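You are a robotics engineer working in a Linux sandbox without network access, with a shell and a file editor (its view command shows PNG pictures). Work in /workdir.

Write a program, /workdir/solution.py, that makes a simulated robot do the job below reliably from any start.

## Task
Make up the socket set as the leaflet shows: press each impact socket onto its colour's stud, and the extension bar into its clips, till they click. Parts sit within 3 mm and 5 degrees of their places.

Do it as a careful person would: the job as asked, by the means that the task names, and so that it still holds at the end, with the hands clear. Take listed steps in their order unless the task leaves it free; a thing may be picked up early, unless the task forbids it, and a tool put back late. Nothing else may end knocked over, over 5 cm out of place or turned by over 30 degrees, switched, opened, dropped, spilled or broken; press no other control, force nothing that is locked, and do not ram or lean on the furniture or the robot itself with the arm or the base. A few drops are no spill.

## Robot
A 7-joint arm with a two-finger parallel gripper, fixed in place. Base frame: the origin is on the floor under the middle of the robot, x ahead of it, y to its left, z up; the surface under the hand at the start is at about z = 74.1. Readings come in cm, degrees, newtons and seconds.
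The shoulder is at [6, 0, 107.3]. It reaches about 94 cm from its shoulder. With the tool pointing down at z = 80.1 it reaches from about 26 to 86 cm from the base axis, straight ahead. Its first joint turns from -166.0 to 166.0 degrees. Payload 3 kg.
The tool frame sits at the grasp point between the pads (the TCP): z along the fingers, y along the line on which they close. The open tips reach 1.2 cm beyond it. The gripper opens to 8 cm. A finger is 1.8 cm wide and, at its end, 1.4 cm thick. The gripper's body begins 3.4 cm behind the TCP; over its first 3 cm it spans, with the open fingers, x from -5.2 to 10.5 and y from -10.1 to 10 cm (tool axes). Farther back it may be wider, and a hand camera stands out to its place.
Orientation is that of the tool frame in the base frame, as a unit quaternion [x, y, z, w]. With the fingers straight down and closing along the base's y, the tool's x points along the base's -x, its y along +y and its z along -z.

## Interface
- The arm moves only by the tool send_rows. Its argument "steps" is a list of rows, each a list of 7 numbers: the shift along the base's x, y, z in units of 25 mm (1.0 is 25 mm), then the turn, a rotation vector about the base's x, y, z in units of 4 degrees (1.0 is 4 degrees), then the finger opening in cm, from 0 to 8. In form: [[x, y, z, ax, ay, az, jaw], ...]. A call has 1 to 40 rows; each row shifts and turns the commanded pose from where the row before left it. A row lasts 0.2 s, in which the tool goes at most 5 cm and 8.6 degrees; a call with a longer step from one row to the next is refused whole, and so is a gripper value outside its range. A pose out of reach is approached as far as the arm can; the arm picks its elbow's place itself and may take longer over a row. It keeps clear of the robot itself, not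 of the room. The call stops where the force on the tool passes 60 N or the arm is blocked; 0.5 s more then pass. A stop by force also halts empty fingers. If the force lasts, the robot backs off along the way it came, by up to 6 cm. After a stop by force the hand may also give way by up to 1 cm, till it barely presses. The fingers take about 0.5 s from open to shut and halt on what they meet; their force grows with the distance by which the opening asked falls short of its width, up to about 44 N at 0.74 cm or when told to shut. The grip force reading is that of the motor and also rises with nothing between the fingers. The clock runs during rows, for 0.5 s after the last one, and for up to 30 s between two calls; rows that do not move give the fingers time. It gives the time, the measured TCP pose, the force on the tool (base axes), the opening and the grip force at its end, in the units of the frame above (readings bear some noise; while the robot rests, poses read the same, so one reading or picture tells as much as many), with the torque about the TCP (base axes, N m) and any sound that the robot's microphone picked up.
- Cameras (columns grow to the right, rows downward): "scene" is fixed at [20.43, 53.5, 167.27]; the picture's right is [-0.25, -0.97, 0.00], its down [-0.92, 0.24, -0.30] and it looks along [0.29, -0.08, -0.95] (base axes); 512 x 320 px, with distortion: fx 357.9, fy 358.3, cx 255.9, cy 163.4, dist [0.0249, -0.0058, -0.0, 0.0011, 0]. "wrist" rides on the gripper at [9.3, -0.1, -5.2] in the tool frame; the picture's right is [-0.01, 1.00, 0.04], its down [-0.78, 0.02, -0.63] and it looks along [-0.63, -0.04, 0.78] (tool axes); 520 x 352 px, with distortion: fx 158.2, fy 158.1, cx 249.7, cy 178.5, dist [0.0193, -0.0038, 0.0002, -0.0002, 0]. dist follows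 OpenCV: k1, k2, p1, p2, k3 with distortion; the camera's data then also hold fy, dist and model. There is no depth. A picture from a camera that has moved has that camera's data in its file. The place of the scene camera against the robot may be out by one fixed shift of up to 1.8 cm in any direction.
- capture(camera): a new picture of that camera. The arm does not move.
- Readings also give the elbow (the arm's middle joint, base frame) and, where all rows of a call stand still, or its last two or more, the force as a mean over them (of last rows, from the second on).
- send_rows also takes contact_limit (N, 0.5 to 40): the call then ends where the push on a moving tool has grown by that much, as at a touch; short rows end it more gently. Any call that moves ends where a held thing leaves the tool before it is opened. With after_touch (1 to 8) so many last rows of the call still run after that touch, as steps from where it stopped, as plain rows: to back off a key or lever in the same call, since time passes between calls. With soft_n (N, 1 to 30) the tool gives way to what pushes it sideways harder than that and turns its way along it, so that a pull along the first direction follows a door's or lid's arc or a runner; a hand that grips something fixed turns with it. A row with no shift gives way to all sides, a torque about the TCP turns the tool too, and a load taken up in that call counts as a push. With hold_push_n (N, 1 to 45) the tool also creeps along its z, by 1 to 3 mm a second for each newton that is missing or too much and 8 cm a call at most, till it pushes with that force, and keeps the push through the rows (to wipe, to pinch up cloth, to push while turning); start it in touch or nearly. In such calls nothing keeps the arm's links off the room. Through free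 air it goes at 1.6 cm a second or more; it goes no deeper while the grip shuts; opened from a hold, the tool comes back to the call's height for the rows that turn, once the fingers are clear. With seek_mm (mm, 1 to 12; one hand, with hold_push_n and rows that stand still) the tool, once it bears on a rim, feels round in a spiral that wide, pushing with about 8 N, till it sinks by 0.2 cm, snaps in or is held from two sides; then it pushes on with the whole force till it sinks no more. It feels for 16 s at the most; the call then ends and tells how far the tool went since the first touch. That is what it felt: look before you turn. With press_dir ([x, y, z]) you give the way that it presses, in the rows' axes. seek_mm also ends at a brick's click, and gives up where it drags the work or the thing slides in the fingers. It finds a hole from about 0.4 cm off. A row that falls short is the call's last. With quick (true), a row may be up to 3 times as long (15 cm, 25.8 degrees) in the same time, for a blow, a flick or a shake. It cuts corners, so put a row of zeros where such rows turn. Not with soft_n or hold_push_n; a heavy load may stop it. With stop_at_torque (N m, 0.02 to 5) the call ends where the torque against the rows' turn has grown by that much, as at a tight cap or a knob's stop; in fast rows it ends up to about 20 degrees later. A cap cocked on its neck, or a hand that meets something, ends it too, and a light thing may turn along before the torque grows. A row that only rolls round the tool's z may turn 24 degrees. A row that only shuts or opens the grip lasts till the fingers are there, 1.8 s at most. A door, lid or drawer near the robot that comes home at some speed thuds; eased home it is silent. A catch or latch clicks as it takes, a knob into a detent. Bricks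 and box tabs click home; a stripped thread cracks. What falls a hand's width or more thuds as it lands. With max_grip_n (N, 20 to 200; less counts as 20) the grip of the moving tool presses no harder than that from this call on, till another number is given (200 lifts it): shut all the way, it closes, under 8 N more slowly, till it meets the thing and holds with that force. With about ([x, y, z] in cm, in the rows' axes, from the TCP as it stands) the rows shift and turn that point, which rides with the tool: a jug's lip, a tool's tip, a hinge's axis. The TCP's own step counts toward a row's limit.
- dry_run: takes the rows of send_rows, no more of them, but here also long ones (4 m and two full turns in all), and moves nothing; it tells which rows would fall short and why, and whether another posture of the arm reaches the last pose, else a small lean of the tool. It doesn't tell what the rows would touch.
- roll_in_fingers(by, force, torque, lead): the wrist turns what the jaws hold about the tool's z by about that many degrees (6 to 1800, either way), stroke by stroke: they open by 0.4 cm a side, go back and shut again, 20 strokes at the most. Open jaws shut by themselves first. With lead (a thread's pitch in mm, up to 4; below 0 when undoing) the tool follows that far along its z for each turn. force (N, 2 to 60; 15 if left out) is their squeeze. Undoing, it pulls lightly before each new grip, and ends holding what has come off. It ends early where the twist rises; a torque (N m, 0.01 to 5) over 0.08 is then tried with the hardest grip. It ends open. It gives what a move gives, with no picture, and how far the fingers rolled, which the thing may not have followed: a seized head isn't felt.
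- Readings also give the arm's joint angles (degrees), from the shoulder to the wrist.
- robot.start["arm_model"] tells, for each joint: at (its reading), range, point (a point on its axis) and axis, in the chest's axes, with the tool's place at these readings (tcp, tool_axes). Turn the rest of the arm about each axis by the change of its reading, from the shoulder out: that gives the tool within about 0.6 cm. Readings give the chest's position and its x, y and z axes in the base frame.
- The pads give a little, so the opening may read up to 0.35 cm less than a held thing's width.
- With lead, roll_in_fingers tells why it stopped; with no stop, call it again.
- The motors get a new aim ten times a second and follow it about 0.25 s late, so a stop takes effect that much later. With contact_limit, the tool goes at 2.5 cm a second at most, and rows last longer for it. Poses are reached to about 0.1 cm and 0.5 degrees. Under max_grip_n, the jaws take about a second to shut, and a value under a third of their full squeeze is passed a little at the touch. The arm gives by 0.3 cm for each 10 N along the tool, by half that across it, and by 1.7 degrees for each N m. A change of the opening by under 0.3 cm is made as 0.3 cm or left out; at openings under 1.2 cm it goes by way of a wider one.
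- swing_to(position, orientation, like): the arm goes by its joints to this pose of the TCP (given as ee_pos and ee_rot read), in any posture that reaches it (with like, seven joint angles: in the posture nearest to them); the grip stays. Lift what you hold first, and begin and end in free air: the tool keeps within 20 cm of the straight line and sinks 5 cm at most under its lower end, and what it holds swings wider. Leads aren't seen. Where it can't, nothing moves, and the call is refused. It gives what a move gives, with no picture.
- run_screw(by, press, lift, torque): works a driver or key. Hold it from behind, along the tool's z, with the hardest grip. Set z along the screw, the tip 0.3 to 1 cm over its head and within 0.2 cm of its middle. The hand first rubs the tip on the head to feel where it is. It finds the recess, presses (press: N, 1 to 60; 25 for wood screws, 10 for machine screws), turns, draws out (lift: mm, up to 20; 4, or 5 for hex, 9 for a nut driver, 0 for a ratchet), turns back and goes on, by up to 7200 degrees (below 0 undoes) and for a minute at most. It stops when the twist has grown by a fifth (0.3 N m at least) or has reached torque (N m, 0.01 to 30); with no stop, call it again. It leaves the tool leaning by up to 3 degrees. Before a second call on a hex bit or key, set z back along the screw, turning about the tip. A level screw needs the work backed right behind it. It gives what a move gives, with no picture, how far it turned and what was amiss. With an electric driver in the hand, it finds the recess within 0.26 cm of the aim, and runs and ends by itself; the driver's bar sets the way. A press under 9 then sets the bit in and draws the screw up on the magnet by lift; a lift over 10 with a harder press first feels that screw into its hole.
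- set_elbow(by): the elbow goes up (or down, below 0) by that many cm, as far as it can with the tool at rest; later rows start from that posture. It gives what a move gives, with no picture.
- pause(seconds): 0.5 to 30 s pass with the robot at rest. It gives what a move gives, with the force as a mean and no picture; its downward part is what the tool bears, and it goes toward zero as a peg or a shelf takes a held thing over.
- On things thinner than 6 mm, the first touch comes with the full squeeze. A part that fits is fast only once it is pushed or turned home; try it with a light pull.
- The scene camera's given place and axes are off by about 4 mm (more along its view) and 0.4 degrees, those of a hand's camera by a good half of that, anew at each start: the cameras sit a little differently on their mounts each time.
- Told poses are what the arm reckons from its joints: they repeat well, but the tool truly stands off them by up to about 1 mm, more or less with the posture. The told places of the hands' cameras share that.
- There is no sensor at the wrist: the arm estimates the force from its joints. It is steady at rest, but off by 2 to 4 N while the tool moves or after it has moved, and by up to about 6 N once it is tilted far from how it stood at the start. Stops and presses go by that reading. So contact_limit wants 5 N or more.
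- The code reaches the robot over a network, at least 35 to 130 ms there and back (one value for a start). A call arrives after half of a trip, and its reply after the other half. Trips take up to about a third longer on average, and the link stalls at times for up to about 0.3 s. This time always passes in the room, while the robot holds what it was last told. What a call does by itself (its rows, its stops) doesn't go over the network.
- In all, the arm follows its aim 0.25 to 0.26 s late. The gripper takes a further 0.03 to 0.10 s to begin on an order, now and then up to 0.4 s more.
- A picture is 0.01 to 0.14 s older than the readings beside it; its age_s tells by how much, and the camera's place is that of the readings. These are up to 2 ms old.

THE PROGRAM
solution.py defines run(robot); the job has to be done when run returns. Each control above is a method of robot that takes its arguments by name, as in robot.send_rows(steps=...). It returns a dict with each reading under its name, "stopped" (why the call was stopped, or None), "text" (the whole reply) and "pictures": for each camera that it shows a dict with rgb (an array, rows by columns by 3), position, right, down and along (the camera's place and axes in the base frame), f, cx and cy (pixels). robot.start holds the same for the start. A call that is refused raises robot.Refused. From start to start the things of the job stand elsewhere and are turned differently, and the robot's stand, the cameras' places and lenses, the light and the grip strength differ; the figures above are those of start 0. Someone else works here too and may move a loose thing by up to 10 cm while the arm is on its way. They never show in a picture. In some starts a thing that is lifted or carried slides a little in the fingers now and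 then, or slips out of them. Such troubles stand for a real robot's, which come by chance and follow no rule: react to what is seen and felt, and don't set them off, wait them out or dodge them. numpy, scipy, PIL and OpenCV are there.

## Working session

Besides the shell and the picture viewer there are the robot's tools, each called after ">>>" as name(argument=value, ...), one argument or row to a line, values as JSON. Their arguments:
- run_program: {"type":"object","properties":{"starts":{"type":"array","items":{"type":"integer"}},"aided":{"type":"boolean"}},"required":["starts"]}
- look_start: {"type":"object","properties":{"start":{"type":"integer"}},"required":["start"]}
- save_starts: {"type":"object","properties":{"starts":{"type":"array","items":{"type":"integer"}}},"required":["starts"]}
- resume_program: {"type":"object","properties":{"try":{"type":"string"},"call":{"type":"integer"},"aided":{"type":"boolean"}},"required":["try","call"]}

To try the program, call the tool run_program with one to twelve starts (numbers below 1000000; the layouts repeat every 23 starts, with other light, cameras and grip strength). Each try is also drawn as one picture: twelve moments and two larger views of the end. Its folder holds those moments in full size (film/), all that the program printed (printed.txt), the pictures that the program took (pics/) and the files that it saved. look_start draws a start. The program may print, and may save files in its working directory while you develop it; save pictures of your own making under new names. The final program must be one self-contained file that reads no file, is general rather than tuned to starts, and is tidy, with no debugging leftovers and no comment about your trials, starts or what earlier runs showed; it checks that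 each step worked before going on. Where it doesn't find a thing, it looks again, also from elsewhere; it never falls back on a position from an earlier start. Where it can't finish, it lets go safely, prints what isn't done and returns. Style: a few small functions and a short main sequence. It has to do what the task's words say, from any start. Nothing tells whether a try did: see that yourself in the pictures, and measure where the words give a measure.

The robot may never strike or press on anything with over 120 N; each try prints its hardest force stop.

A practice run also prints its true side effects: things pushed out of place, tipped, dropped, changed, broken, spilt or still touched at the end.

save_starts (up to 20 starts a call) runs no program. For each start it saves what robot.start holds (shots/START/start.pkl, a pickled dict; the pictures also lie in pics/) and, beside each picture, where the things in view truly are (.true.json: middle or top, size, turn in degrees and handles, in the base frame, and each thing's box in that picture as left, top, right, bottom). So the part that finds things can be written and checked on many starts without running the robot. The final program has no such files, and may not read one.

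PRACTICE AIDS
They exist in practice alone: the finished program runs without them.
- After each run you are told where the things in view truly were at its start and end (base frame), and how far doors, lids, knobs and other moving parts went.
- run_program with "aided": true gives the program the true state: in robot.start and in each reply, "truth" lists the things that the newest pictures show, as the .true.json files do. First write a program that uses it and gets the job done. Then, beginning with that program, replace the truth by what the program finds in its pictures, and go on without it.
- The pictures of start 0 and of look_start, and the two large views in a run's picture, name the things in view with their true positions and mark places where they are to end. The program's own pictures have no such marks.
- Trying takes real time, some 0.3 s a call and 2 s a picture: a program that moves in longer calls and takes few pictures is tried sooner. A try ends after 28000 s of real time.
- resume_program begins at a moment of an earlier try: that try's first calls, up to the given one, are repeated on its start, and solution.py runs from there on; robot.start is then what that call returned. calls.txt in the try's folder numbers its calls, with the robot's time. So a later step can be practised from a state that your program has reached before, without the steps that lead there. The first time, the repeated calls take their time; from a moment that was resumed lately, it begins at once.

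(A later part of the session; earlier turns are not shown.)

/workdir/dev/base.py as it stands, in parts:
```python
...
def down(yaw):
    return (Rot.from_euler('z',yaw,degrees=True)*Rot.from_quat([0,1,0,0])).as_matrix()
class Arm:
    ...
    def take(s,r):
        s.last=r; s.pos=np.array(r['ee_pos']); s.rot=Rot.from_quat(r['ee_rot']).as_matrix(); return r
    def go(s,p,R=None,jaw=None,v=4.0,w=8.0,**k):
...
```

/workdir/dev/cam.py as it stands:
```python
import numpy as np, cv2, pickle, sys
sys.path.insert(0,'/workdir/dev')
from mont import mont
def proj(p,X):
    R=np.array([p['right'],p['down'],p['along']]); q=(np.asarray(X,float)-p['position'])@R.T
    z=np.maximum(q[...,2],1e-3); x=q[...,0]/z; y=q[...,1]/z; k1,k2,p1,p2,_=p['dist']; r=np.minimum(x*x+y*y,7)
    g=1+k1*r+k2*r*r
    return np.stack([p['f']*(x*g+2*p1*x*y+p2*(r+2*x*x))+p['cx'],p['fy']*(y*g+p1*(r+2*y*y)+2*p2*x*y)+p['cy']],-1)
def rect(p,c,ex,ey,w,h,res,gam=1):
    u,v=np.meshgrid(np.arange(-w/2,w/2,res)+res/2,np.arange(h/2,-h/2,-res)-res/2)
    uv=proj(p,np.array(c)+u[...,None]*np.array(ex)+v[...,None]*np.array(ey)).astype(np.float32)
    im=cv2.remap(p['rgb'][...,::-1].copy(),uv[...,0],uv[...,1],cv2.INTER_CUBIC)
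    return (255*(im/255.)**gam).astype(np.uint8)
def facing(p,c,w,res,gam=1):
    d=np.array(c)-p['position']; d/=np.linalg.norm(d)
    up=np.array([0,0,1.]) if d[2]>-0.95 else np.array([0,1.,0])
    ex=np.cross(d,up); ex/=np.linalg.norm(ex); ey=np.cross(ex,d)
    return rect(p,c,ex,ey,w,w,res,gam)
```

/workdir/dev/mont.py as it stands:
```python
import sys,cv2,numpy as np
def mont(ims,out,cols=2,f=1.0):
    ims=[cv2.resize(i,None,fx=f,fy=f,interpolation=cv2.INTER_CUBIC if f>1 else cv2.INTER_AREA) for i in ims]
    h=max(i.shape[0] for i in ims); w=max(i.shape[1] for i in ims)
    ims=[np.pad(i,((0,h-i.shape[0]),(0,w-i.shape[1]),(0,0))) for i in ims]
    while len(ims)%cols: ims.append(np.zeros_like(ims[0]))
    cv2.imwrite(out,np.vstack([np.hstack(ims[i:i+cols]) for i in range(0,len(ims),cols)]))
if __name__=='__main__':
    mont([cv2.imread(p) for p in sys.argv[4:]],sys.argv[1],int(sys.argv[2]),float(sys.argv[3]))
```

View /workdir/runs/006_start9/film.png

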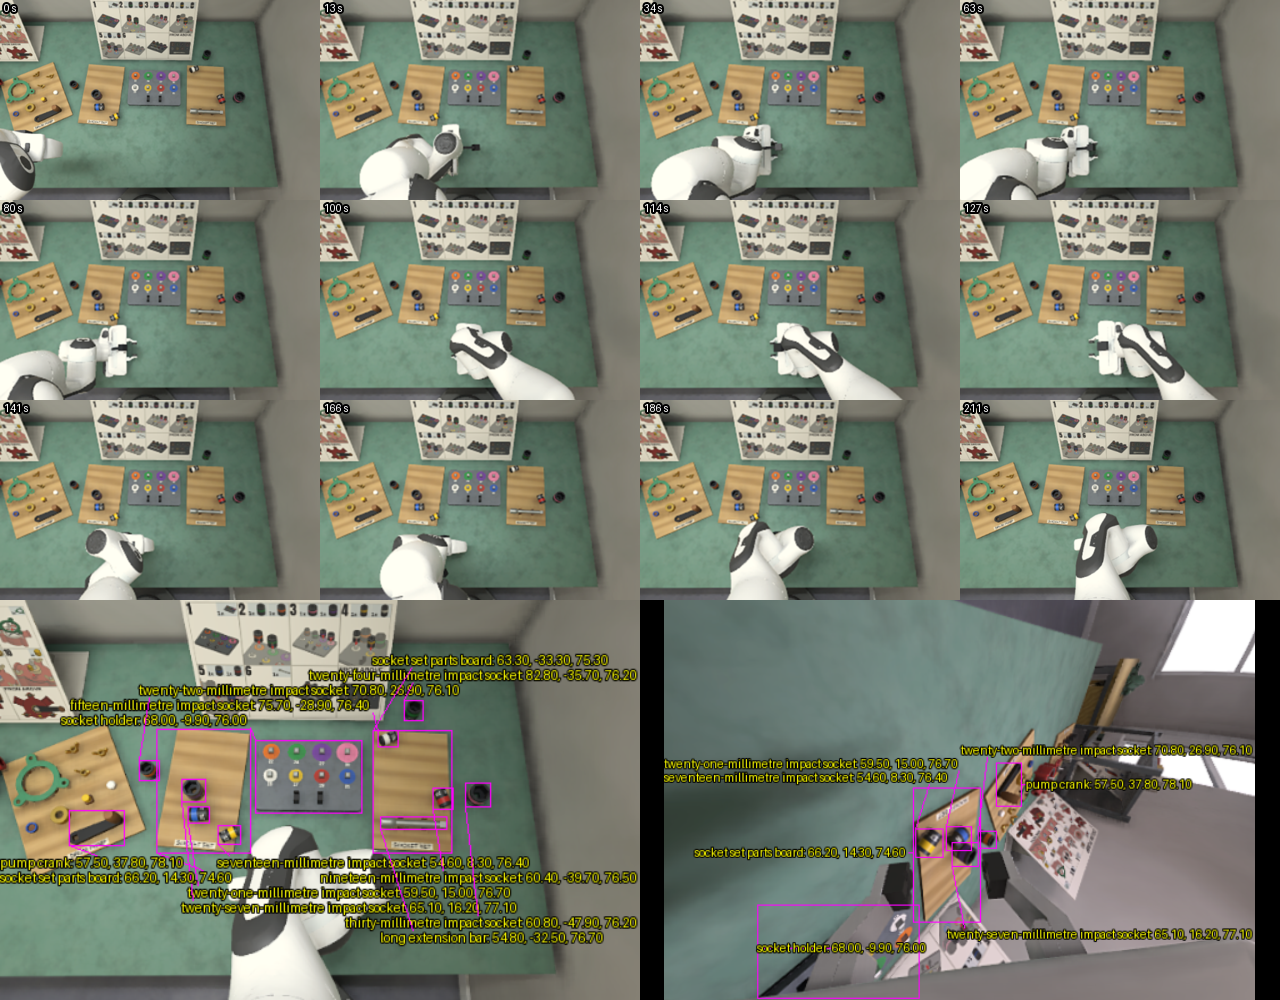

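```bash
cd /workdir; mkdir -p src; cat > src/10_geometry.py <<'EOF'
# ---------------------------------------------------------------- geometry
# Poses are 4 x 4 matrices; lengths are in cm and angles in degrees.

X, Y, Z = np.eye(3)


def norm(v):
    return np.linalg.norm(v, axis=-1)


def unit(v):
    return v / np.maximum(norm(v), 1e-9)[..., None]


def angle(a, b):
    return np.degrees(np.arccos(np.clip(np.sum(unit(a) * unit(b), -1), -1, 1)))


def heading(v):
    return np.degrees(np.arctan2(v[..., 1], v[..., 0]))


def wrap(degrees, period=360):
    return (degrees + period / 2) % period - period / 2


def ring(degrees):
    """Level unit vectors with these headings."""
    a = np.radians(degrees)
    return np.stack([np.cos(a), np.sin(a), np.zeros_like(a)], -1)


def ramp(value, zero, one):
    return np.clip((value - zero) / (one - zero), 0, 1)


def shift(offset):
    pose = np.eye(4)
    pose[:3, 3] = offset
    return pose


def turn(rotvec):
    pose = np.eye(4)
    pose[:3, :3] = cv2.Rodrigues(np.radians(np.asarray(rotvec, float)))[0]
    return pose


def turn_of(pose):
    return Rotation.from_matrix(pose[..., :3, :3]).as_rotvec(degrees=True)


def lean(start, end):
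    """The shortest turn that takes one direction to another."""
    return turn(unit(np.cross(start, end)) * angle(start, end))


def frame(origin, z, x=Z):
    """The pose with this z axis whose x axis is nearest to the given one."""
    z = unit(z)
    y = np.cross(z, x)
    y = unit(y if norm(y) > 1e-6 else np.cross(z, X))
    pose = shift(origin)
    pose[:3, :3] = np.column_stack([np.cross(y, z), y, z])
    return pose


def apply(pose, points):
    return points @ pose[:3, :3].T + pose[:3, 3]


def grid(xs, ys, zs):
    return np.stack(np.meshgrid(xs, ys, zs, indexing="ij"), -1).reshape(-1, 3).astype(float)
EOF
cat > dev/t_holder.py <<'EOF'
import sys; sys.path.insert(0,'/workdir/dev')
from cam import *
from scipy.spatial.transform import Rotation
from scipy.optimize import least_squares
from scipy import ndimage
from numpy.linalg import inv
exec(open('/workdir/src/10_geometry.py').read())
np.set_printoptions(precision=3,suppress=True,linewidth=150)
class V:
    def __init__(s,p):
        s.p=p; s.told=shift(p['position']); s.told[:3,:3]=Rotation.from_matrix(np.column_stack([p['right'],p['down'],p['along']])).as_matrix(); s.pose=s.told; s.rgb=p['rgb'].astype(np.float32)
    def pp(s):
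        return dict(s.p,position=s.pose[:3,3],right=s.pose[:3,0],down=s.pose[:3,1],along=s.pose[:3,2])
    def project(s,X): return proj(s.pp(),X)
    def at(s,uv):
        uv=uv.astype(np.float32); return cv2.remap(s.rgb,uv[...,0],uv[...,1],cv2.INTER_LINEAR,borderValue=(np.nan,)*3)
def edges(v,P,Tn,reach):
    uv=v.project(P); t=unit(v.project(P+0.01*Tn)-uv); n=t[:,::-1]*[1,-1]
    st=np.arange(-reach-2,reach+2.01,0.5)
    pr=sum(v.at((uv+k*t)[:,None]+st[:,None]*n[:,None]) for k in (-1,0,1))/3
    g=norm(ndimage.gaussian_filter1d(pr,1.6,axis=1,order=1))
    ok=np.isfinite(g).all(1); g=np.nan_to_num(g)
    pk=(g[:,1:-1]>=g[:,:-2])&(g[:,1:-1]>g[:,2:])
    i=np.argmax(pk*g[:,1:-1]*np.exp(-0.5*(st[1:-1]/reach)**2),1)+1; r=np.arange(len(i))
    a,b,c=g[r,i-1],g[r,i],g[r,i+1]
    off=st[i]+0.5*0.5*(a-c)/np.minimum(a-2*b+c,-1e-6)
    ok&=(abs(off)<reach)&(b>1)
    return uv+off[:,None]*n,n,ok
if __name__=='__main__':
    D=pickle.load(open('/workdir/runs/005_start28/data.pkl','rb'))
    vs=[V(d[1]) for d in D[:11]]
    S=25.4/23.6
    C=np.array([[(i%4-1.5)*5.9,-0.4 if i<4 else 5.5,0] for i in range(8)]); Rr=np.array([1.6,1.62,1.75,1.87,1.95,2.08,2.28,2.5])
    a=np.arange(0,360,7.5)
    def model(x):
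        H=shift(x[:3])@turn(Z*x[3]); c=C.copy(); c[4:,1]+=x[11]
        return apply(H,(x[4]*(c[:,None]+x[12:20,None,None]*ring(a))).reshape(-1,3)), np.tile(ring(a+90+x[3]),(8,1))
    def setc(x,intr):
        for v,d in zip(vs,D):
            v.pose=v.told@shift(x[5:8])@turn(x[8:11]); v.p=dict(d[1])
            if intr: v.p['f']*=1+x[20]; v.p['fy']*=1+x[21]; v.p['cx']+=x[22]; v.p['cy']+=x[23]; v.p['dist']=v.p['dist']+[x[24],0,0,0,0]
    for intr in (1,0):
        x=np.r_[54,16.5,74.9,-4,S,np.zeros(7),Rr,np.zeros(5)]
        for reach in (8,5,3,2,2):
            setc(x,intr); P,Tn=model(x); E=[edges(v,P,Tn,reach) for v in vs]
            def res(x,split=False):
                setc(x,intr); P,_=model(x)
                r=[np.sum((v.project(P[ok])-e[ok])*n[ok],1) for v,(e,n,ok) in zip(vs,E)]
                return r if split else np.concatenate(r)
            x=least_squares(res,x,loss='cauchy',f_scale=reach/6).x
        print(x[:5],'mount',x[5:11],'row',x[11],'\n',x[12:20],x[20:]); print([round(np.median(abs(r)),2) for r in res(x,True)])
    pickle.dump(x,open('/workdir/dev/x28.pkl','wb'))
EOF
python3 dev/t_holder.py
```

```text
[54.018 16.47  75.162 -4.498  1.055] mount [ 0.004  0.046  0.296 -0.03  -0.08   0.139] row -0.007423425997406042 
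 [1.582 1.606 1.73  1.869 1.952 2.071 2.285 2.507] [ 0.    -0.    -1.132 -0.542 -0.002]
[np.float64(0.14), np.float64(0.17), np.float64(0.23), np.float64(0.16), np.float64(0.12), np.float64(0.12), np.float64(0.12), np.float64(0.22), np.float64(0.23), np.float64(0.18), np.float64(0.26)]
[54.019 16.469 75.16  -4.442  1.055] mount [ 0.045  0.051  0.287 -0.144  0.054  0.078] row -0.007575962286618512 
 [1.582 1.606 1.732 1.868 1.951 2.073 2.285 2.508] [0. 0. 0. 0. 0.]
[np.float64(0.19), np.float64(0.16), np.float64(0.27), np.float64(0.15), np.float64(0.11), np.float64(0.13), np.float64(0.14), np.float64(0.24), np.float64(0.26), np.float64(0.17), np.float64(0.38)]
```

```bash
cd /workdir; cat > dev/t_meas.py <<'EOF'
from t_holder import *
D=pickle.load(open('/workdir/runs/005_start28/data.pkl','rb'))
S=1.0732
def mk(d):
    v=V(d[1]); v.pose=v.told@shift([0.004,0.046,0.296])@turn([-0.03,-0.08,0.139]); v.p=dict(d[1]); v.p['cx']-=1.132; v.p['cy']-=0.542; return v
def outline(T,eye,r0,r1,L,b0,b1,sel=None):
    e=apply(inv(T),eye)/S; az=heading(e); P=[];Tn=[]
    front=np.linspace(-60,60,13)
    for z,r,back in ((0,r0,e[2]<0),(L,r1,e[2]>L),(b0,r1,0),(b1,r1,0)):
        a=az+front*(1.4 if back else 1)+180*back; P.append(r*ring(a)+z*Z); Tn.append(ring(a+90))
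    for zs,r in ((np.linspace(0.1,1.2,6),r0),(np.linspace(2.1,3.7,8),r1)):
        for sg in (-1,1):
            a=az+sg*np.degrees(np.arccos(min(1,r/norm(e[:2])))); P.append(r*ring(a+0*zs)+zs[:,None]*Z); Tn.append(0*P[-1]+Z)
    return apply(T,np.vstack(P)*S),np.vstack(Tn)@T[:3,:3].T
ims=[]
for name,r0,r1,L in (('fifteen',1.25,1.25,3.8),('twenty-one',1.5,1.54,3.8),('twenty-two',1.55,1.62,3.8),('thirty',1.95,2.17,4.0)):
    ds=[d for d in D if d[0]==name+'_side']; vs=[mk(d) for d in ds]
    t=[t for t in ds[-1][4] if t['name'].startswith(name+'-m')][0]
    ax=ring(t['yaw']-90.) if t['tilt'] else Z
    T0=frame(np.array(t['centre'])-ax*L*S/2,ax,Z if t['tilt'] else ring(t['yaw']*1.))
    x=np.r_[np.zeros(5),r0,r1,L,L-1.9,L-0.6]
    f=lambda x,v:outline(T0@shift(x[:3])@turn([*x[3:5],0]),v.pose[:3,3],*x[5:])
    for reach in (6,4,3,2,2):
        E=[edges(v,*f(x,v),reach) for v in vs]
        res=lambda x:np.concatenate([np.sum((v.project(f(x,v)[0][ok])-e[ok])*n[ok],1) for v,(e,n,ok) in zip(vs,E)])
        x=least_squares(res,x,loss='cauchy',f_scale=reach/6).x
    print(name,x,np.median(abs(res(x))))
    T=T0@shift(x[:3])@turn([*x[3:5],0])
    a,z=np.meshgrid(np.arange(-180,180,0.5),np.arange(4.0,0,-0.025)); r=np.where(z<1.6,x[5],x[6])
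    P=apply(T,S*(r[...,None]*ring(a)+z[...,None]*Z)); N=ring(a)@T[:3,:3].T
    w=[np.maximum(np.sum(unit(v.pose[:3,3]-P)*N,-1),1e-3)[...,None]**6 for v in vs]
    im=sum(np.nan_to_num(v.at(v.project(P)))*k for v,k in zip(vs,w))/sum(w)
    ims.append((255*(im[...,::-1]/255)**0.6).astype(np.uint8))
mont(ims,'/workdir/v/a.png',2)
def ruled(im,res,w,h):
    for k in range(-int(w/2),int(w/2)+1):
        c=int(round((k+w/2)/res)); im[::6,min(c,im.shape[1]-1)]=(0,0,255) if k==0 else (0,255,255)
    for k in range(-int(h/2),int(h/2)+1):
        c=int(round((k+h/2)/res)); im[min(c,im.shape[0]-1),::6]=(0,0,255) if k==0 else (0,255,255)
    return im
H=shift([54.018,16.47,75.16])@turn(Z*-4.47)
b=[mk(d) for d in D if d[0]=='bar']
i1=ruled(rect(b[0].pp(),[59.9,-4.4,76.3],S*ring(-100.),S*ring(-10.),15,4,0.02,0.6),0.02,15,4)
v=mk(D[10]); print(apply(inv(H),v.pose[:3,3])/S)
i2=ruled(rect(v.pp(),apply(H,S*np.array([-3,-5.8,1])),S*H[:3,1],S*Z,5,4,0.02,0.4),0.02,5,4)
i3=ruled(rect(mk(D[9]).pp(),apply(H,S*np.array([0,-5.8,0])),S*H[:3,0],S*H[:3,1],9,4,0.02,0.4),0.02,9,4)
i4=ruled(rect(v.pp(),apply(H,S*np.array([2.9-.63,-.4,1])),S*H[:3,1],S*Z,4,4,0.02,0.5),0.02,4,4)
# leaflet top view, by homography on plate corners
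l=[d for d in D if d[0]=='leaf'][1][1]; im=cv2.resize(l['rgb'][::-1,::-1,::-1],None,fx=1.8,fy=1.8,interpolation=cv2.INTER_CUBIC)
src=(np.array([[1330,1622],[1461,1629],[1456,1674],[1326,1666]])*1872/1860-[936,2*667]).astype(np.float32)
dst=(np.array([[-8.7,-5.4],[8.7,-5.4],[8.7,.4],[-8.7,.4]])*28+[360,250]).astype(np.float32)
i5=ruled(cv2.warpPerspective(im,cv2.getPerspectiveTransform(src,dst),(720,500),flags=cv2.INTER_CUBIC),1/28,720/28,500/28)
pad=lambda i,w:np.pad(i,((0,0),(0,w-i.shape[1]),(0,0)))
left=np.vstack([i1,pad(np.hstack([i2,i3]),750),pad(i4,750)])
cv2.imwrite('/workdir/v/a.png',np.vstack([pad(cv2.imread('/workdir/v/a.png'),1470),np.hstack([left,np.pad(i5,((0,100),(0,0),(0,0)))])]))
EOF
cd dev; python3 t_meas.py
```

```text
fifteen [-0.014  0.055 -0.006  0.447 -0.233  1.205  1.273  3.734  1.963  3.212] 0.2628787605918139
twenty-one [ 0.053 -0.065 -0.012  0.097 -0.295  1.48   1.546  3.757  1.971  3.202] 0.2725224571843726
twenty-two [ 0.073  0.023 -0.062 -0.392 -0.231  1.564  1.592  3.778  1.931  3.182] 0.18223408077918532
thirty [ 0.073  0.018 -0.176 -0.069 -0.197  2.057  2.146  4.11   2.07   3.339] 0.32627845148621615
[-5.991 -5.126  8.998]
```

View /workdir/v/a.png

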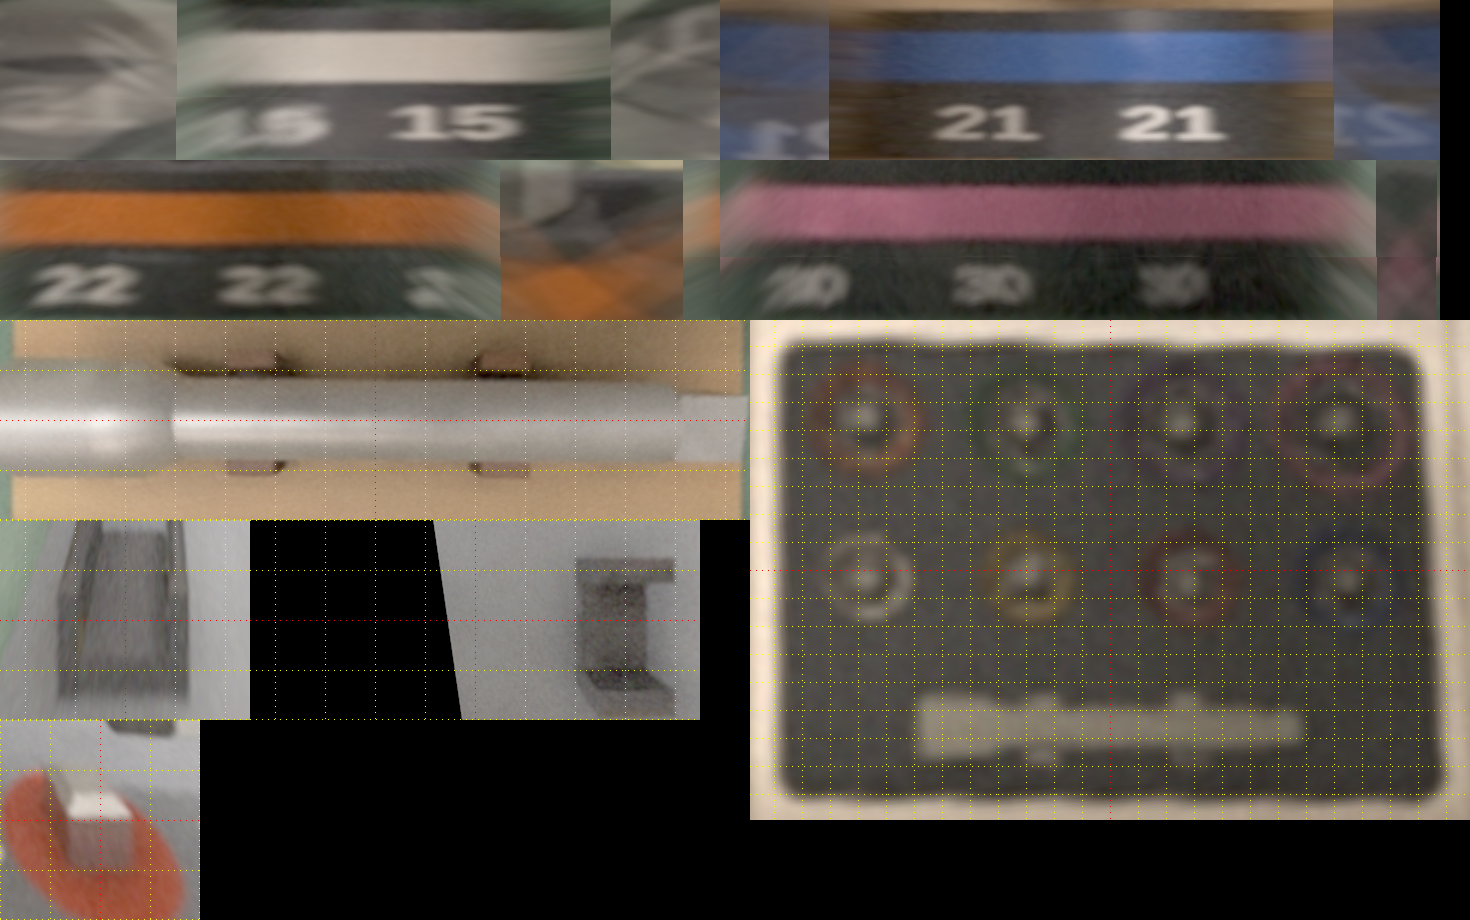

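```bash
cd /workdir
cat dev/base.py > solution.py; cat >> solution.py <<'EOF'
def run(robot):
    a=Arm(robot); S=1.0732; hy=-4.47
    Hr=Rot.from_euler('z',hy,degrees=True).as_matrix(); H=np.array([54.018,16.47,75.16])
    def goto(p,R,**k):
        a.go(p,R,**k); return a.go(p,R)
    c=np.array([61.765,-24.666,73.6]); h=4*S-0.7
    a.go([50,-20,90]); g=-132+135
    goto(c+[0,0,7],down(g)); goto(c+[0,0,h],down(g))
    r=a.take(robot.send_rows(steps=[[0]*7]*2)); a.jaw=0; print(r['finger_gap'],r['grasp_force'],r['ft_force'])
    a.go(c+[0,0,11]); st=H+Hr@np.array([8.7,5.4,0])*S
    a.go(st+[0,0,10],down(hy+45),v=2.5)
    for dx,dy,da in ((0,0,30),(0,0,15),(0,0,10),(0,0,-10),(0.4,0,0),(0.25,0,0),(-0.25,0,0),(0,0.25,0),(0,-0.25,0),(0,0,6),(0.15,0,0),(-0.15,0,0),(0,0,0)):
        R=down(hy+45+da); p=st+R@[dx,dy,0]
        r0=goto(p+[0,0,h+1.7],R)
        r=a.take(robot.send_rows(steps=[[0,0,-0.04,0,0,0,0]]*13,contact_limit=7))
        print(dx,dy,da,'|',(R.T@(a.pos-st-[0,0,h])).round(2),r0['ft_force'],r['ft_force'],r['torque'],r.get('sound'),(r['stopped'] or '')[:30])
    for i in range(9):
        r=a.take(robot.send_rows(steps=[[0,0,-0.04,0,0,0,0]]*2))
        print((R.T@(a.pos-st-[0,0,h])).round(2),r['ft_force'],[ (k,r[k]) for k in r if k not in r0])
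    robot.capture(camera='wrist')
    a.take(robot.send_rows(steps=[[0,0,0.1,0,0,0,0]]*5+[[0,0,0,0,0,0,6]])); a.jaw=6
    a.go(a.pos+[0,0,6]); r=robot.capture(camera='wrist'); print([t for t in r['truth'] if 'thirty' in t['name']])
EOF
```

```text
(no output)
```

>>> run_program(
  starts=[28],
  aided=true,
)

```text
start 28: the program ran to its end; ended at 88 s after 60 calls; force stops 0; side effects: none; picture: runs/007_start28/film.png
truly, at the start (base frame, cm): socket holder middle [54.0, 16.5, 75.6], turned -4.0 degrees; fifteen-millimetre impact socket middle [47.4, -3.3, 75.0], turned 20.0 degrees; seventeen-millimetre impact socket middle [81.3, 25.8, 75.0], turned 7.0 degrees; nineteen-millimetre impact socket middle [77.0, 0.4, 76.1], turned -175.0 degrees; twenty-one-millimetre impact socket middle [65.7, 44.9, 76.2], turned -65.0 degrees; twenty-two-millimetre impact socket middle [66.8, 51.9, 75.7], turned -93.0 degrees; twenty-four-millimetre impact socket middle [93.8, -11.3, 75.8], turned -1.0 degrees; twenty-seven-millimetre impact socket middle [79.6, 50.5, 76.3], turned -67.0 degrees; thirty-millimetre impact socket middle [61.8, -24.6, 75.8], turned -132.0 degrees; long extension bar middle [59.9, -4.4, 76.3], turned -100.0 degrees; socket set parts board middle [68.7, -6.0, 74.9], turned -100.0 degrees
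truly, at the end (base frame, cm): socket holder middle [54.0, 16.5, 75.6], turned -4.0 degrees; seventeen-millimetre impact socket middle [81.3, 25.8, 75.0], turned 7.0 degrees; nineteen-millimetre impact socket middle [77.0, 0.4, 76.1], turned -175.0 degrees; twenty-one-millimetre impact socket middle [65.7, 44.9, 76.2], turned -65.0 degrees; twenty-two-millimetre impact socket middle [66.8, 51.9, 75.7], turned -93.0 degrees; twenty-four-millimetre impact socket middle [93.8, -11.3, 75.8], turned -1.0 degrees; twenty-seven-millimetre impact socket middle [79.6, 50.5, 76.3], turned -67.0 degrees; thirty-millimetre impact socket middle [68.2, -31.3, 75.8], turned -132.0 degrees; long extension bar middle [59.9, -4.4, 76.3], turned -100.0 degrees; socket set parts board middle [69.0, 38.9, 74.1], turned -88.0 degrees; socket set parts board middle [68.7, -6.0, 74.9], turned -100.0 degrees; leaflet middle [96.7, 18.1, 85.9], turned -88.0 degrees; shaft cap middle [67.3, 60.2, 75.3], turned -79.0 degrees; pump crank middle [57.3, 64.7, 78.0], turned -79.0 degrees; wing nut middle [76.3, 61.7, 75.7], turned -84.0 degrees
0.0 35.8 [0.4, -3.8, -1.4]
0 0 30 | [ 0.01  0.   -0.37] [0.0, -1.4, -0.8] [2.1, -2.4, 1.0] [0.19, 0.1, -0.03] None 
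0 0 15 | [-0.01  0.03 -0.37] [1.7, -1.1, 0.7] [0.9, -3.0, 1.6] [0.21, 0.08, -0.12] None 
0 0 10 | [-0.   -0.08 -0.41] [1.1, -1.6, 0.4] [1.4, -1.7, 2.5] [0.25, 0.09, -0.07] None 
0 0 -10 | [-0.01  0.01 -0.35] [-0.8, -1.2, -1.0] [1.9, -0.7, 1.2] [0.02, 0.08, -0.05] None 
0.4 0 0 | [ 0.39  0.03 -0.41] [1.0, -1.9, 1.1] [0.8, -2.1, -1.1] [0.31, 0.04, 0.12] None 
0.25 0 0 | [ 0.2  -0.09 -0.41] [0.2, -3.2, 0.2] [1.9, -1.5, 3.4] [0.31, 0.19, 0.08] None 
-0.25 0 0 | [-0.25  0.01 -0.44] [1.0, -2.6, -1.2] [0.0, -3.4, 0.7] [0.48, -0.03, -0.03] None 
0 0.25 0 | [-0.02  0.18 -0.41] [0.9, -0.5, 0.7] [-0.5, -3.4, 0.7] [0.38, 0.04, 0.01] None 
0 -0.25 0 | [ 0.   -0.25 -0.32] [0.4, -1.9, -0.2] [-0.4, -2.0, 0.2] [0.22, -0.06, -0.11] None 
0 0 6 | [-0.03 -0.   -0.39] [0.9, -2.1, -0.2] [1.8, -2.0, -0.9] [0.1, 0.08, -0.05] None 
0.15 0 0 | [ 0.12 -0.05 -0.41] [0.6, -0.5, 1.1] [1.5, -0.3, 0.7] [-0.18, 0.22, 0.1] None 
-0.15 0 0 | [-0.15 -0.07 -0.45] [2.3, -1.8, 0.3] [1.7, 0.2, 0.2] [0.03, 0.21, 0.16] None 
0 0 0 | [-0.04  0.08 -0.41] [2.2, -2.1, 0.2] [0.4, -0.4, 1.0] [0.04, -0.17, 0.08] None 
[-0.02  0.09 -0.17] [0.4, -1.8, 1.5] []
[-0.02  0.09  0.04] [1.8, -1.5, 0.2] []
[-0.01  0.04  0.28] [-0.7, -2.0, -0.2] []
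[-0.01  0.04  0.4 ] [-1.0, -2.4, 1.1] []
[0.01 0.05 0.63] [0.4, -1.7, 0.5] []
[0.01 0.03 0.87] [-0.9, -2.5, 0.2] []
[-0.01  0.03  0.99] [0.0, -4.2, 1.6] []
[-0.01  0.03  1.02] [-1.1, -5.0, 5.7] []
[-0.01  0.03  1.02] [-3.1, -5.8, 10.0] []
[{'name': 'thirty-millimetre impact socket', 'centre': [68.2, -31.3, 75.8], 'size': [4.6, 4.6, 4.3], 'yaw': -132.0, 'tilt': 0, 'foot_top_z': [73.6, 77.9]}]
```

```bash
cd /workdir; python3 - <<'EOF'
s=open('solution.py').read()
s=s.replace("    goto(c+[0,0,7],down(g)); goto","    goto(c+[0,0,7],down(g)); r=robot.capture(camera='wrist'); c[:2]=[t for t in r['truth'] if 'thirty' in t['name']][0]['centre'][:2]; print(c)\n    goto(c+[0,0,7],down(g)); goto")
s=s.replace("a.go(p,R,**k); return a.go(p,R)","return a.go(p,R,**k)")
open('solution.py','w').write(s)
EOF
```

```text
(no output)
```

>>> run_program(
  starts=[28],
  aided=true,
)

```text
start 28: the program ran to its end; ended at 68 s after 47 calls; force stops 0; side effects: none; picture: runs/008_start28/film.png
truly, at the start (base frame, cm): socket holder middle [54.0, 16.5, 75.6], turned -4.0 degrees; fifteen-millimetre impact socket middle [47.4, -3.3, 75.0], turned 20.0 degrees; seventeen-millimetre impact socket middle [81.3, 25.8, 75.0], turned 7.0 degrees; nineteen-millimetre impact socket middle [77.0, 0.4, 76.1], turned -175.0 degrees; twenty-one-millimetre impact socket middle [65.7, 44.9, 76.2], turned -65.0 degrees; twenty-two-millimetre impact socket middle [66.8, 51.9, 75.7], turned -93.0 degrees; twenty-four-millimetre impact socket middle [93.8, -11.3, 75.8], turned -1.0 degrees; twenty-seven-millimetre impact socket middle [79.6, 50.5, 76.3], turned -67.0 degrees; thirty-millimetre impact socket middle [61.8, -24.6, 75.8], turned -132.0 degrees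; long extension bar middle [59.9, -4.4, 76.3], turned -100.0 degrees; socket set parts board middle [68.7, -6.0, 74.9], turned -100.0 degrees
truly, at the end (base frame, cm): socket holder middle [54.0, 16.5, 75.6], turned -4.0 degrees; seventeen-millimetre impact socket middle [81.3, 25.8, 75.0], turned 7.0 degrees; nineteen-millimetre impact socket middle [77.0, 0.4, 76.1], turned -175.0 degrees; twenty-one-millimetre impact socket middle [65.7, 44.9, 76.2], turned -65.0 degrees; twenty-two-millimetre impact socket middle [66.8, 51.9, 75.7], turned -93.0 degrees; twenty-four-millimetre impact socket middle [93.8, -11.3, 75.8], turned -1.0 degrees; twenty-seven-millimetre impact socket middle [79.6, 50.5, 76.3], turned -67.0 degrees; thirty-millimetre impact socket middle [63.8, 21.6, 77.7], turned -94.0 degrees; long extension bar middle [59.9, -4.4, 76.3], turned -100.0 degrees; socket set parts board middle [69.0, 38.9, 74.1], turned -88.0 degrees; socket set parts board middle [68.7, -6.0, 74.9], turned -100.0 degrees; leaflet middle [96.7, 18.1, 85.9], turned -88.0 degrees; shaft cap middle [67.3, 60.2, 75.3], turned -79.0 degrees; pump crank middle [57.3, 64.7, 78.0], turned -79.0 degrees; wing nut middle [76.3, 61.7, 75.7], turned -84.0 degrees
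[ 61.8 -24.6  73.6]
4.62 54.6 [-0.4, -3.5, 2.1]
0 0 30 | [-0.04  0.   -1.23] [0.5, -2.9, -0.6] [1.1, -2.0, 0.4] [0.29, 0.18, 0.08] None stopped in row 9: the force on
0 0 15 | [ 0.02 -0.01 -1.19] [0.0, -0.4, -5.4] [1.2, 0.3, -1.0] [0.05, -0.04, 0.0] None stopped in row 9: the force on
0 0 10 | [-0.05  0.01 -1.1 ] [-1.0, -1.7, -4.3] [-0.4, -1.9, -1.4] [0.21, -0.1, -0.02] None stopped in row 9: the force on
0 0 -10 | [-0.02 -0.   -1.12] [0.6, -2.6, -3.5] [0.1, 0.8, -0.3] [0.15, -0.05, 0.09] None stopped in row 11: the force o
0.4 0 0 | [ 0.46 -0.08 -1.41] [0.1, -1.2, -2.2] [-0.3, -0.3, -3.2] [0.04, -0.15, -0.18] None stopped in row 8: the force on
0.25 0 0 | [ 0.21  0.03 -1.2 ] [1.1, -1.0, -4.2] [1.2, -0.6, -2.9] [0.0, -0.17, -0.11] None stopped in row 9: the force on
-0.25 0 0 | [-0.15  0.05 -1.05] [3.1, -1.5, -3.7] [-0.2, -0.5, -1.5] [-0.04, -0.14, -0.25] None stopped in row 10: the force o
0 0.25 0 | [-0.06  0.12 -1.06] [-3.3, -1.0, -4.7] [0.0, -3.5, -2.1] [0.3, -0.08, 0.17] None stopped in row 9: the force on
0 -0.25 0 | [-0.06 -0.16 -1.1 ] [1.6, -1.5, -2.0] [2.8, -0.9, -1.8] [0.27, 0.15, 0.03] None stopped in row 10: the force o
0 0 6 | [ 0.04  0.01 -1.13] [1.5, -2.8, -3.8] [1.3, -2.6, -0.9] [0.37, 0.1, -0.03] None stopped in row 9: the force on
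0.15 0 0 | [ 0.13  0.01 -1.15] [0.6, -2.9, -3.1] [0.6, 2.0, -0.7] [0.22, -0.17, -0.07] None stopped in row 9: the force on
-0.15 0 0 | [-0.09 -0.02 -1.  ] [-0.2, -1.9, -2.2] [-0.1, -1.5, -1.0] [0.15, -0.14, 0.0] None stopped in row 13: the force o
0 0 0 | [-0.03  0.02 -0.99] [1.0, -3.0, -5.1] [1.8, -0.9, -0.9] [0.32, -0.01, -0.01] None stopped in row 10: the force o
[-0.01  0.01 -0.99] [2.3, 1.5, 2.5] []
[-0.06  0.   -0.89] [0.1, 0.9, 4.9] []
[-0.05  0.01 -0.85] [0.2, 1.4, 7.5] []
[-0.06  0.   -0.59] [-0.4, 2.4, 6.4] []
[-0.06  0.   -0.59] [-1.5, 1.5, 9.7] []
[-0.07  0.   -0.57] [-3.1, 1.1, 13.4] []
[-0.09 -0.01 -0.52] [-4.6, 0.5, 17.2] []
[-0.09 -0.01 -0.5 ] [-5.4, 0.0, 19.5] []
[-0.09 -0.02 -0.46] [-7.1, -0.5, 23.3] []
[{'name': 'thirty-millimetre impact socket', 'centre': [63.8, 21.6, 77.7], 'size': [4.6, 4.6, 4.3], 'yaw': -94.0, 'tilt': 0, 'foot_top_z': [75.6, 79.9]}]
```

```bash
cd /workdir; tail -16 runs/008_start28/calls.txt | tr '\n' ';'; cat dev/base.py > solution.py; cat >> solution.py <<'EOF'
def run(robot):
    a=Arm(robot); S=1.0732; hy=-4.47; a.jaw=0
    Hr=Rot.from_euler('z',hy,degrees=True).as_matrix(); H=np.array([54.018,16.47,75.16])
    h=4*S-0.7; st=H+Hr@np.array([8.7,5.4,0])*S; R=down(hy+45); r0=robot.start
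    for i in range(15):
        r=a.take(robot.send_rows(steps=[[0,0,-0.04,0,0,0,0]]*2))
        print((a.pos-st-[0,0,h]).round(2),r['ft_force'],r['torque'],[ (k,r[k]) for k in r if k not in r0])
        if r['ft_force'][2]>45: break
    robot.capture(camera='wrist')
    while a.last['ft_force'][2]>-12 and a.pos[2]<st[2]+h+1:
        r=a.take(robot.send_rows(steps=[[0,0,0.08,0,0,0,0]]*2))
        print((a.pos-st-[0,0,h]).round(2),r['ft_force'],[ (k,r[k]) for k in r if k not in r0])
    a.take(robot.send_rows(steps=[[0,0,-0.15,0,0,0,0],[0,0,0,0,0,0,6]])); a.jaw=6
    a.go(a.pos+[0,0,6]); r=robot.capture(camera='wrist'); print([t for t in r['truth'] if 'thirty' in t['name']])
EOF
```

```text
32 52.6 s send_rows;33 53.4 s send_rows;34 56.0 s send_rows;35 57.0 s send_rows;36 58.0 s send_rows;37 59.0 s send_rows;38 59.9 s send_rows;39 60.9 s send_rows;40 61.9 s send_rows;41 62.9 s send_rows;42 63.9 s send_rows;43 64.9 s send_rows;44 64.9 s capture;45 66.9 s send_rows;46 67.9 s send_rows;47 68.0 s capture;
```

>>> resume_program(
  try="008_start28",
  call=34,
  aided=true,
)

```text
start 28: the program ran to its end; ended at 80 s after 27 calls; force stops 0; side effects: none; picture: runs/009_start28/film.png
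truly, at the start (base frame, cm): socket holder middle [54.0, 16.5, 75.6], turned -4.0 degrees; fifteen-millimetre impact socket middle [47.4, -3.3, 75.0], turned 20.0 degrees; seventeen-millimetre impact socket middle [81.3, 25.8, 75.0], turned 7.0 degrees; nineteen-millimetre impact socket middle [77.0, 0.4, 76.1], turned -175.0 degrees; twenty-one-millimetre impact socket middle [65.7, 44.9, 76.2], turned -65.0 degrees; twenty-two-millimetre impact socket middle [66.8, 51.9, 75.7], turned -93.0 degrees; twenty-four-millimetre impact socket middle [93.8, -11.3, 75.8], turned -1.0 degrees; twenty-seven-millimetre impact socket middle [79.6, 50.5, 76.3], turned -67.0 degrees; thirty-millimetre impact socket middle [61.8, -24.6, 75.8], turned -132.0 degrees; long extension bar middle [59.9, -4.4, 76.3], turned -100.0 degrees; socket set parts board middle [68.7, -6.0, 74.9], turned -100.0 degrees
truly, at the end (base frame, cm): socket holder middle [53.9, 16.4, 75.6], turned -5.0 degrees; seventeen-millimetre impact socket middle [81.3, 25.8, 75.0], turned 7.0 degrees; nineteen-millimetre impact socket middle [77.0, 0.4, 76.1], turned -175.0 degrees; twenty-one-millimetre impact socket middle [65.7, 44.9, 76.2], turned -65.0 degrees; twenty-two-millimetre impact socket middle [66.8, 51.9, 75.7], turned -93.0 degrees; twenty-four-millimetre impact socket middle [93.8, -11.3, 75.8], turned -1.0 degrees; twenty-seven-millimetre impact socket middle [79.6, 50.5, 76.3], turned -67.0 degrees; thirty-millimetre impact socket middle [63.7, 21.4, 77.3], turned -95.0 degrees; long extension bar middle [59.9, -4.4, 76.3], turned -100.0 degrees; socket set parts board middle [69.0, 38.9, 74.1], turned -88.0 degrees; socket set parts board middle [68.7, -6.0, 74.9], turned -100.0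 degrees; leaflet middle [96.7, 18.1, 85.9], turned -88.0 degrees; shaft cap middle [67.3, 60.2, 75.3], turned -79.0 degrees; pump crank middle [57.3, 64.7, 78.0], turned -79.0 degrees; wing nut middle [76.3, 61.7, 75.7], turned -84.0 degrees
[0.01 0.03 0.99] [2.7, 0.7, 2.0] [0.4, -0.06, -0.01] []
[0.   0.03 0.9 ] [1.9, -0.3, 3.4] [0.33, -0.05, -0.03] []
[0.   0.03 0.86] [1.2, -0.5, 6.5] [0.34, -0.02, 0.01] []
[0.05 0.03 0.82] [-0.6, -1.6, 9.8] [0.38, -0.04, 0.05] []
[0.03 0.07 0.56] [-1.0, -2.3, 9.9] [0.6, -0.1, 0.03] []
[0.04 0.08 0.55] [-2.6, -2.9, 13.8] [0.57, -0.04, 0.01] []
[0.05 0.08 0.51] [-3.9, -3.5, 17.6] [0.53, 0.05, 0.02] []
[0.08 0.07 0.5 ] [-4.8, -3.7, 19.9] [0.52, 0.08, 0.02] []
[0.09 0.08 0.46] [-6.5, -4.3, 23.7] [0.5, 0.12, 0.04] []
[0.08 0.06 0.42] [-8.4, -5.1, 27.9] [0.47, 0.2, 0.0] []
[0.08 0.06 0.39] [-9.1, -5.5, 30.1] [0.49, 0.23, 0.01] []
[ 0.07  0.1  -0.09] [-5.7, -4.6, 23.7] [0.94, 0.35, -0.17] [('heard', 'snap')]
[ 0.08  0.1  -0.11] [-4.5, -2.6, 28.3] [0.21, 0.45, -0.06] []
[ 0.08  0.11 -0.11] [-11.3, -5.7, 34.8] [0.82, 0.54, 0.06] []
[ 0.09  0.11 -0.14] [-10.0, -5.0, 34.2] [0.17, -0.39, -0.21] []
[ 0.12  0.1  -0.17] [-8.6, -0.8, 30.5] []
[ 0.11  0.1  -0.17] [-3.3, -0.2, 19.7] []
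[ 0.11  0.1  -0.17] [-1.5, -0.4, 13.7] []
[ 0.11  0.1  -0.17] [3.6, 3.7, 3.5] []
[ 0.04  0.04 -0.16] [5.1, 3.5, -4.1] []
[-0.1  -0.03 -0.15] [4.4, 1.6, -11.9] []
[-0.07 -0.06  0.4 ] [-0.4, -1.9, -15.1] []
[{'name': 'thirty-millimetre impact socket', 'centre': [63.7, 21.4, 77.3], 'size': [4.6, 4.6, 4.3], 'yaw': -95.0, 'tilt': 1, 'foot_top_z': [75.1, 79.5]}]
```

```bash
cd /workdir
cat dev/base.py > solution.py; cat >> solution.py <<'EOF'
def run(robot):
    a=Arm(robot); S=1.0732; hy=-4.47
    Hr=Rot.from_euler('z',hy,degrees=True).as_matrix(); H=np.array([54.018,16.47,75.16])
    c=np.array([59.9,-4.4,76.3]); g=-100+180
    a.go([55,-5,90],down(g)); a.go(c+[0,0,5],jaw=4)
    r=robot.capture(camera='wrist'); print([t for t in r['truth'] if 'bar' in t['name']])
    a.go(c+[0,0,0.1]); r0=a.take(robot.send_rows(steps=[[0]*7]*2)); a.jaw=0; print(r0['finger_gap'])
    a.go(c+[0,0,7]); robot.capture(camera='wrist'); st=H+Hr@np.array([0,-5.8,0])*S; R=down(hy+180)
    a.go(st+[0,0,7],R,v=2.5); a.go(st+[0,0,3.8],R,v=1); robot.capture(camera='wrist')
    r=a.take(robot.send_rows(steps=[[0,0,-0.06,0,0,0,0]]*20,contact_limit=7))
    for i in range(18):
        print((a.pos-st).round(2),r['ft_force'],r['torque'],r.get('heard'))
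        if r['ft_force'][2]>45 or r.get('heard'): break
        f=np.array(r['ft_force'])*0.008/2.5/2
        r=a.take(robot.send_rows(steps=[[f[0],f[1],-0.05,0,0,0,0]]*2))
    a.take(robot.send_rows(steps=[[0,0,r['ft_force'][2]*0.045/2.5/4,0,0,0,0]]*4+[[0,0,0,0,0,0,4]])); a.jaw=4; print(a.last['ft_force'])
    a.go(a.pos+[0,0,6]); r=robot.capture(camera='wrist'); print([t for t in r['truth'] if 'bar' in t['name']],st)
EOF
```

```text
(no output)
```

>>> run_program(
  starts=[28],
  aided=true,
)

```text
start 28: the program ran to its end; ended at 26 s after 21 calls; force stops 0; side effects: none; picture: runs/010_start28/film.png
truly, at the start (base frame, cm): socket holder middle [54.0, 16.5, 75.6], turned -4.0 degrees; fifteen-millimetre impact socket middle [47.4, -3.3, 75.0], turned 20.0 degrees; seventeen-millimetre impact socket middle [81.3, 25.8, 75.0], turned 7.0 degrees; nineteen-millimetre impact socket middle [77.0, 0.4, 76.1], turned -175.0 degrees; twenty-one-millimetre impact socket middle [65.7, 44.9, 76.2], turned -65.0 degrees; twenty-two-millimetre impact socket middle [66.8, 51.9, 75.7], turned -93.0 degrees; twenty-four-millimetre impact socket middle [93.8, -11.3, 75.8], turned -1.0 degrees; twenty-seven-millimetre impact socket middle [79.6, 50.5, 76.3], turned -67.0 degrees; thirty-millimetre impact socket middle [61.8, -24.6, 75.8], turned -132.0 degrees; long extension bar middle [59.9, -4.4, 76.3], turned -100.0 degrees; socket set parts board middle [68.7, -6.0, 74.9], turned -100.0 degrees
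truly, at the end (base frame, cm): socket holder middle [54.0, 16.5, 75.6], turned -4.0 degrees; fifteen-millimetre impact socket middle [47.4, -3.3, 75.0], turned 20.0 degrees; seventeen-millimetre impact socket middle [81.3, 25.8, 75.0], turned 7.0 degrees; nineteen-millimetre impact socket middle [76.9, 0.4, 76.1], turned -175.0 degrees; twenty-one-millimetre impact socket middle [65.7, 44.9, 76.2], turned -65.0 degrees; twenty-two-millimetre impact socket middle [66.8, 51.9, 75.7], turned -93.0 degrees; twenty-four-millimetre impact socket middle [93.8, -11.3, 75.8], turned -1.0 degrees; twenty-seven-millimetre impact socket middle [79.6, 50.5, 76.3], turned -67.0 degrees; thirty-millimetre impact socket middle [61.8, -24.6, 75.8], turned -132.0 degrees; long extension bar middle [53.6, 10.3, 76.9], turned -4.0 degrees; socket set parts board middle [68.6, -6.0, 74.9], turned -100.0 degrees; socket set parts board middle [69.0, 38.9, 74.1], turned -88.0 degrees; leaflet middle [96.7, 18.1, 85.9], turned -88.0 degrees
[{'name': 'long extension bar', 'centre': [59.9, -4.4, 76.3], 'size': [15.0, 2.6, 2.6], 'yaw': -100.0, 'tilt': 10, 'foot_top_z': [74.8, 77.8]}]
1.65
[0.03 0.04 1.74] [2.1, -2.0, -2.7] [0.21, 0.26, -0.08] None
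[0.04 0.01 1.73] [-0.5, -2.7, 6.0] [0.29, 0.3, -0.1] None
[0.07 0.01 1.73] [-0.1, -0.8, 10.5] [0.16, 0.02, -0.12] None
[ 0.1  -0.01  1.7 ] [-1.3, -1.6, 15.1] [0.06, 0.26, 0.02] None
[ 0.11 -0.01  1.69] [-3.0, -2.2, 18.6] [0.05, -0.23, -0.13] None
[ 0.12 -0.01  1.69] [-5.8, -2.7, 28.0] [0.08, 0.22, 0.01] None
[ 0.13 -0.01  1.68] [-6.3, -1.2, 31.5] [0.11, 0.21, -0.03] None
[ 0.13 -0.01  1.68] [-7.7, -1.7, 36.8] [0.09, 0.22, -0.03] snap
[0.3, -1.4, -0.2]
[{'name': 'long extension bar', 'centre': [53.6, 10.3, 76.9], 'size': [15.0, 2.6, 2.6], 'yaw': -4.0, 'tilt': 10, 'foot_top_z': [75.4, 78.4]}] [53.53287584 10.26437338 75.16      ]
```

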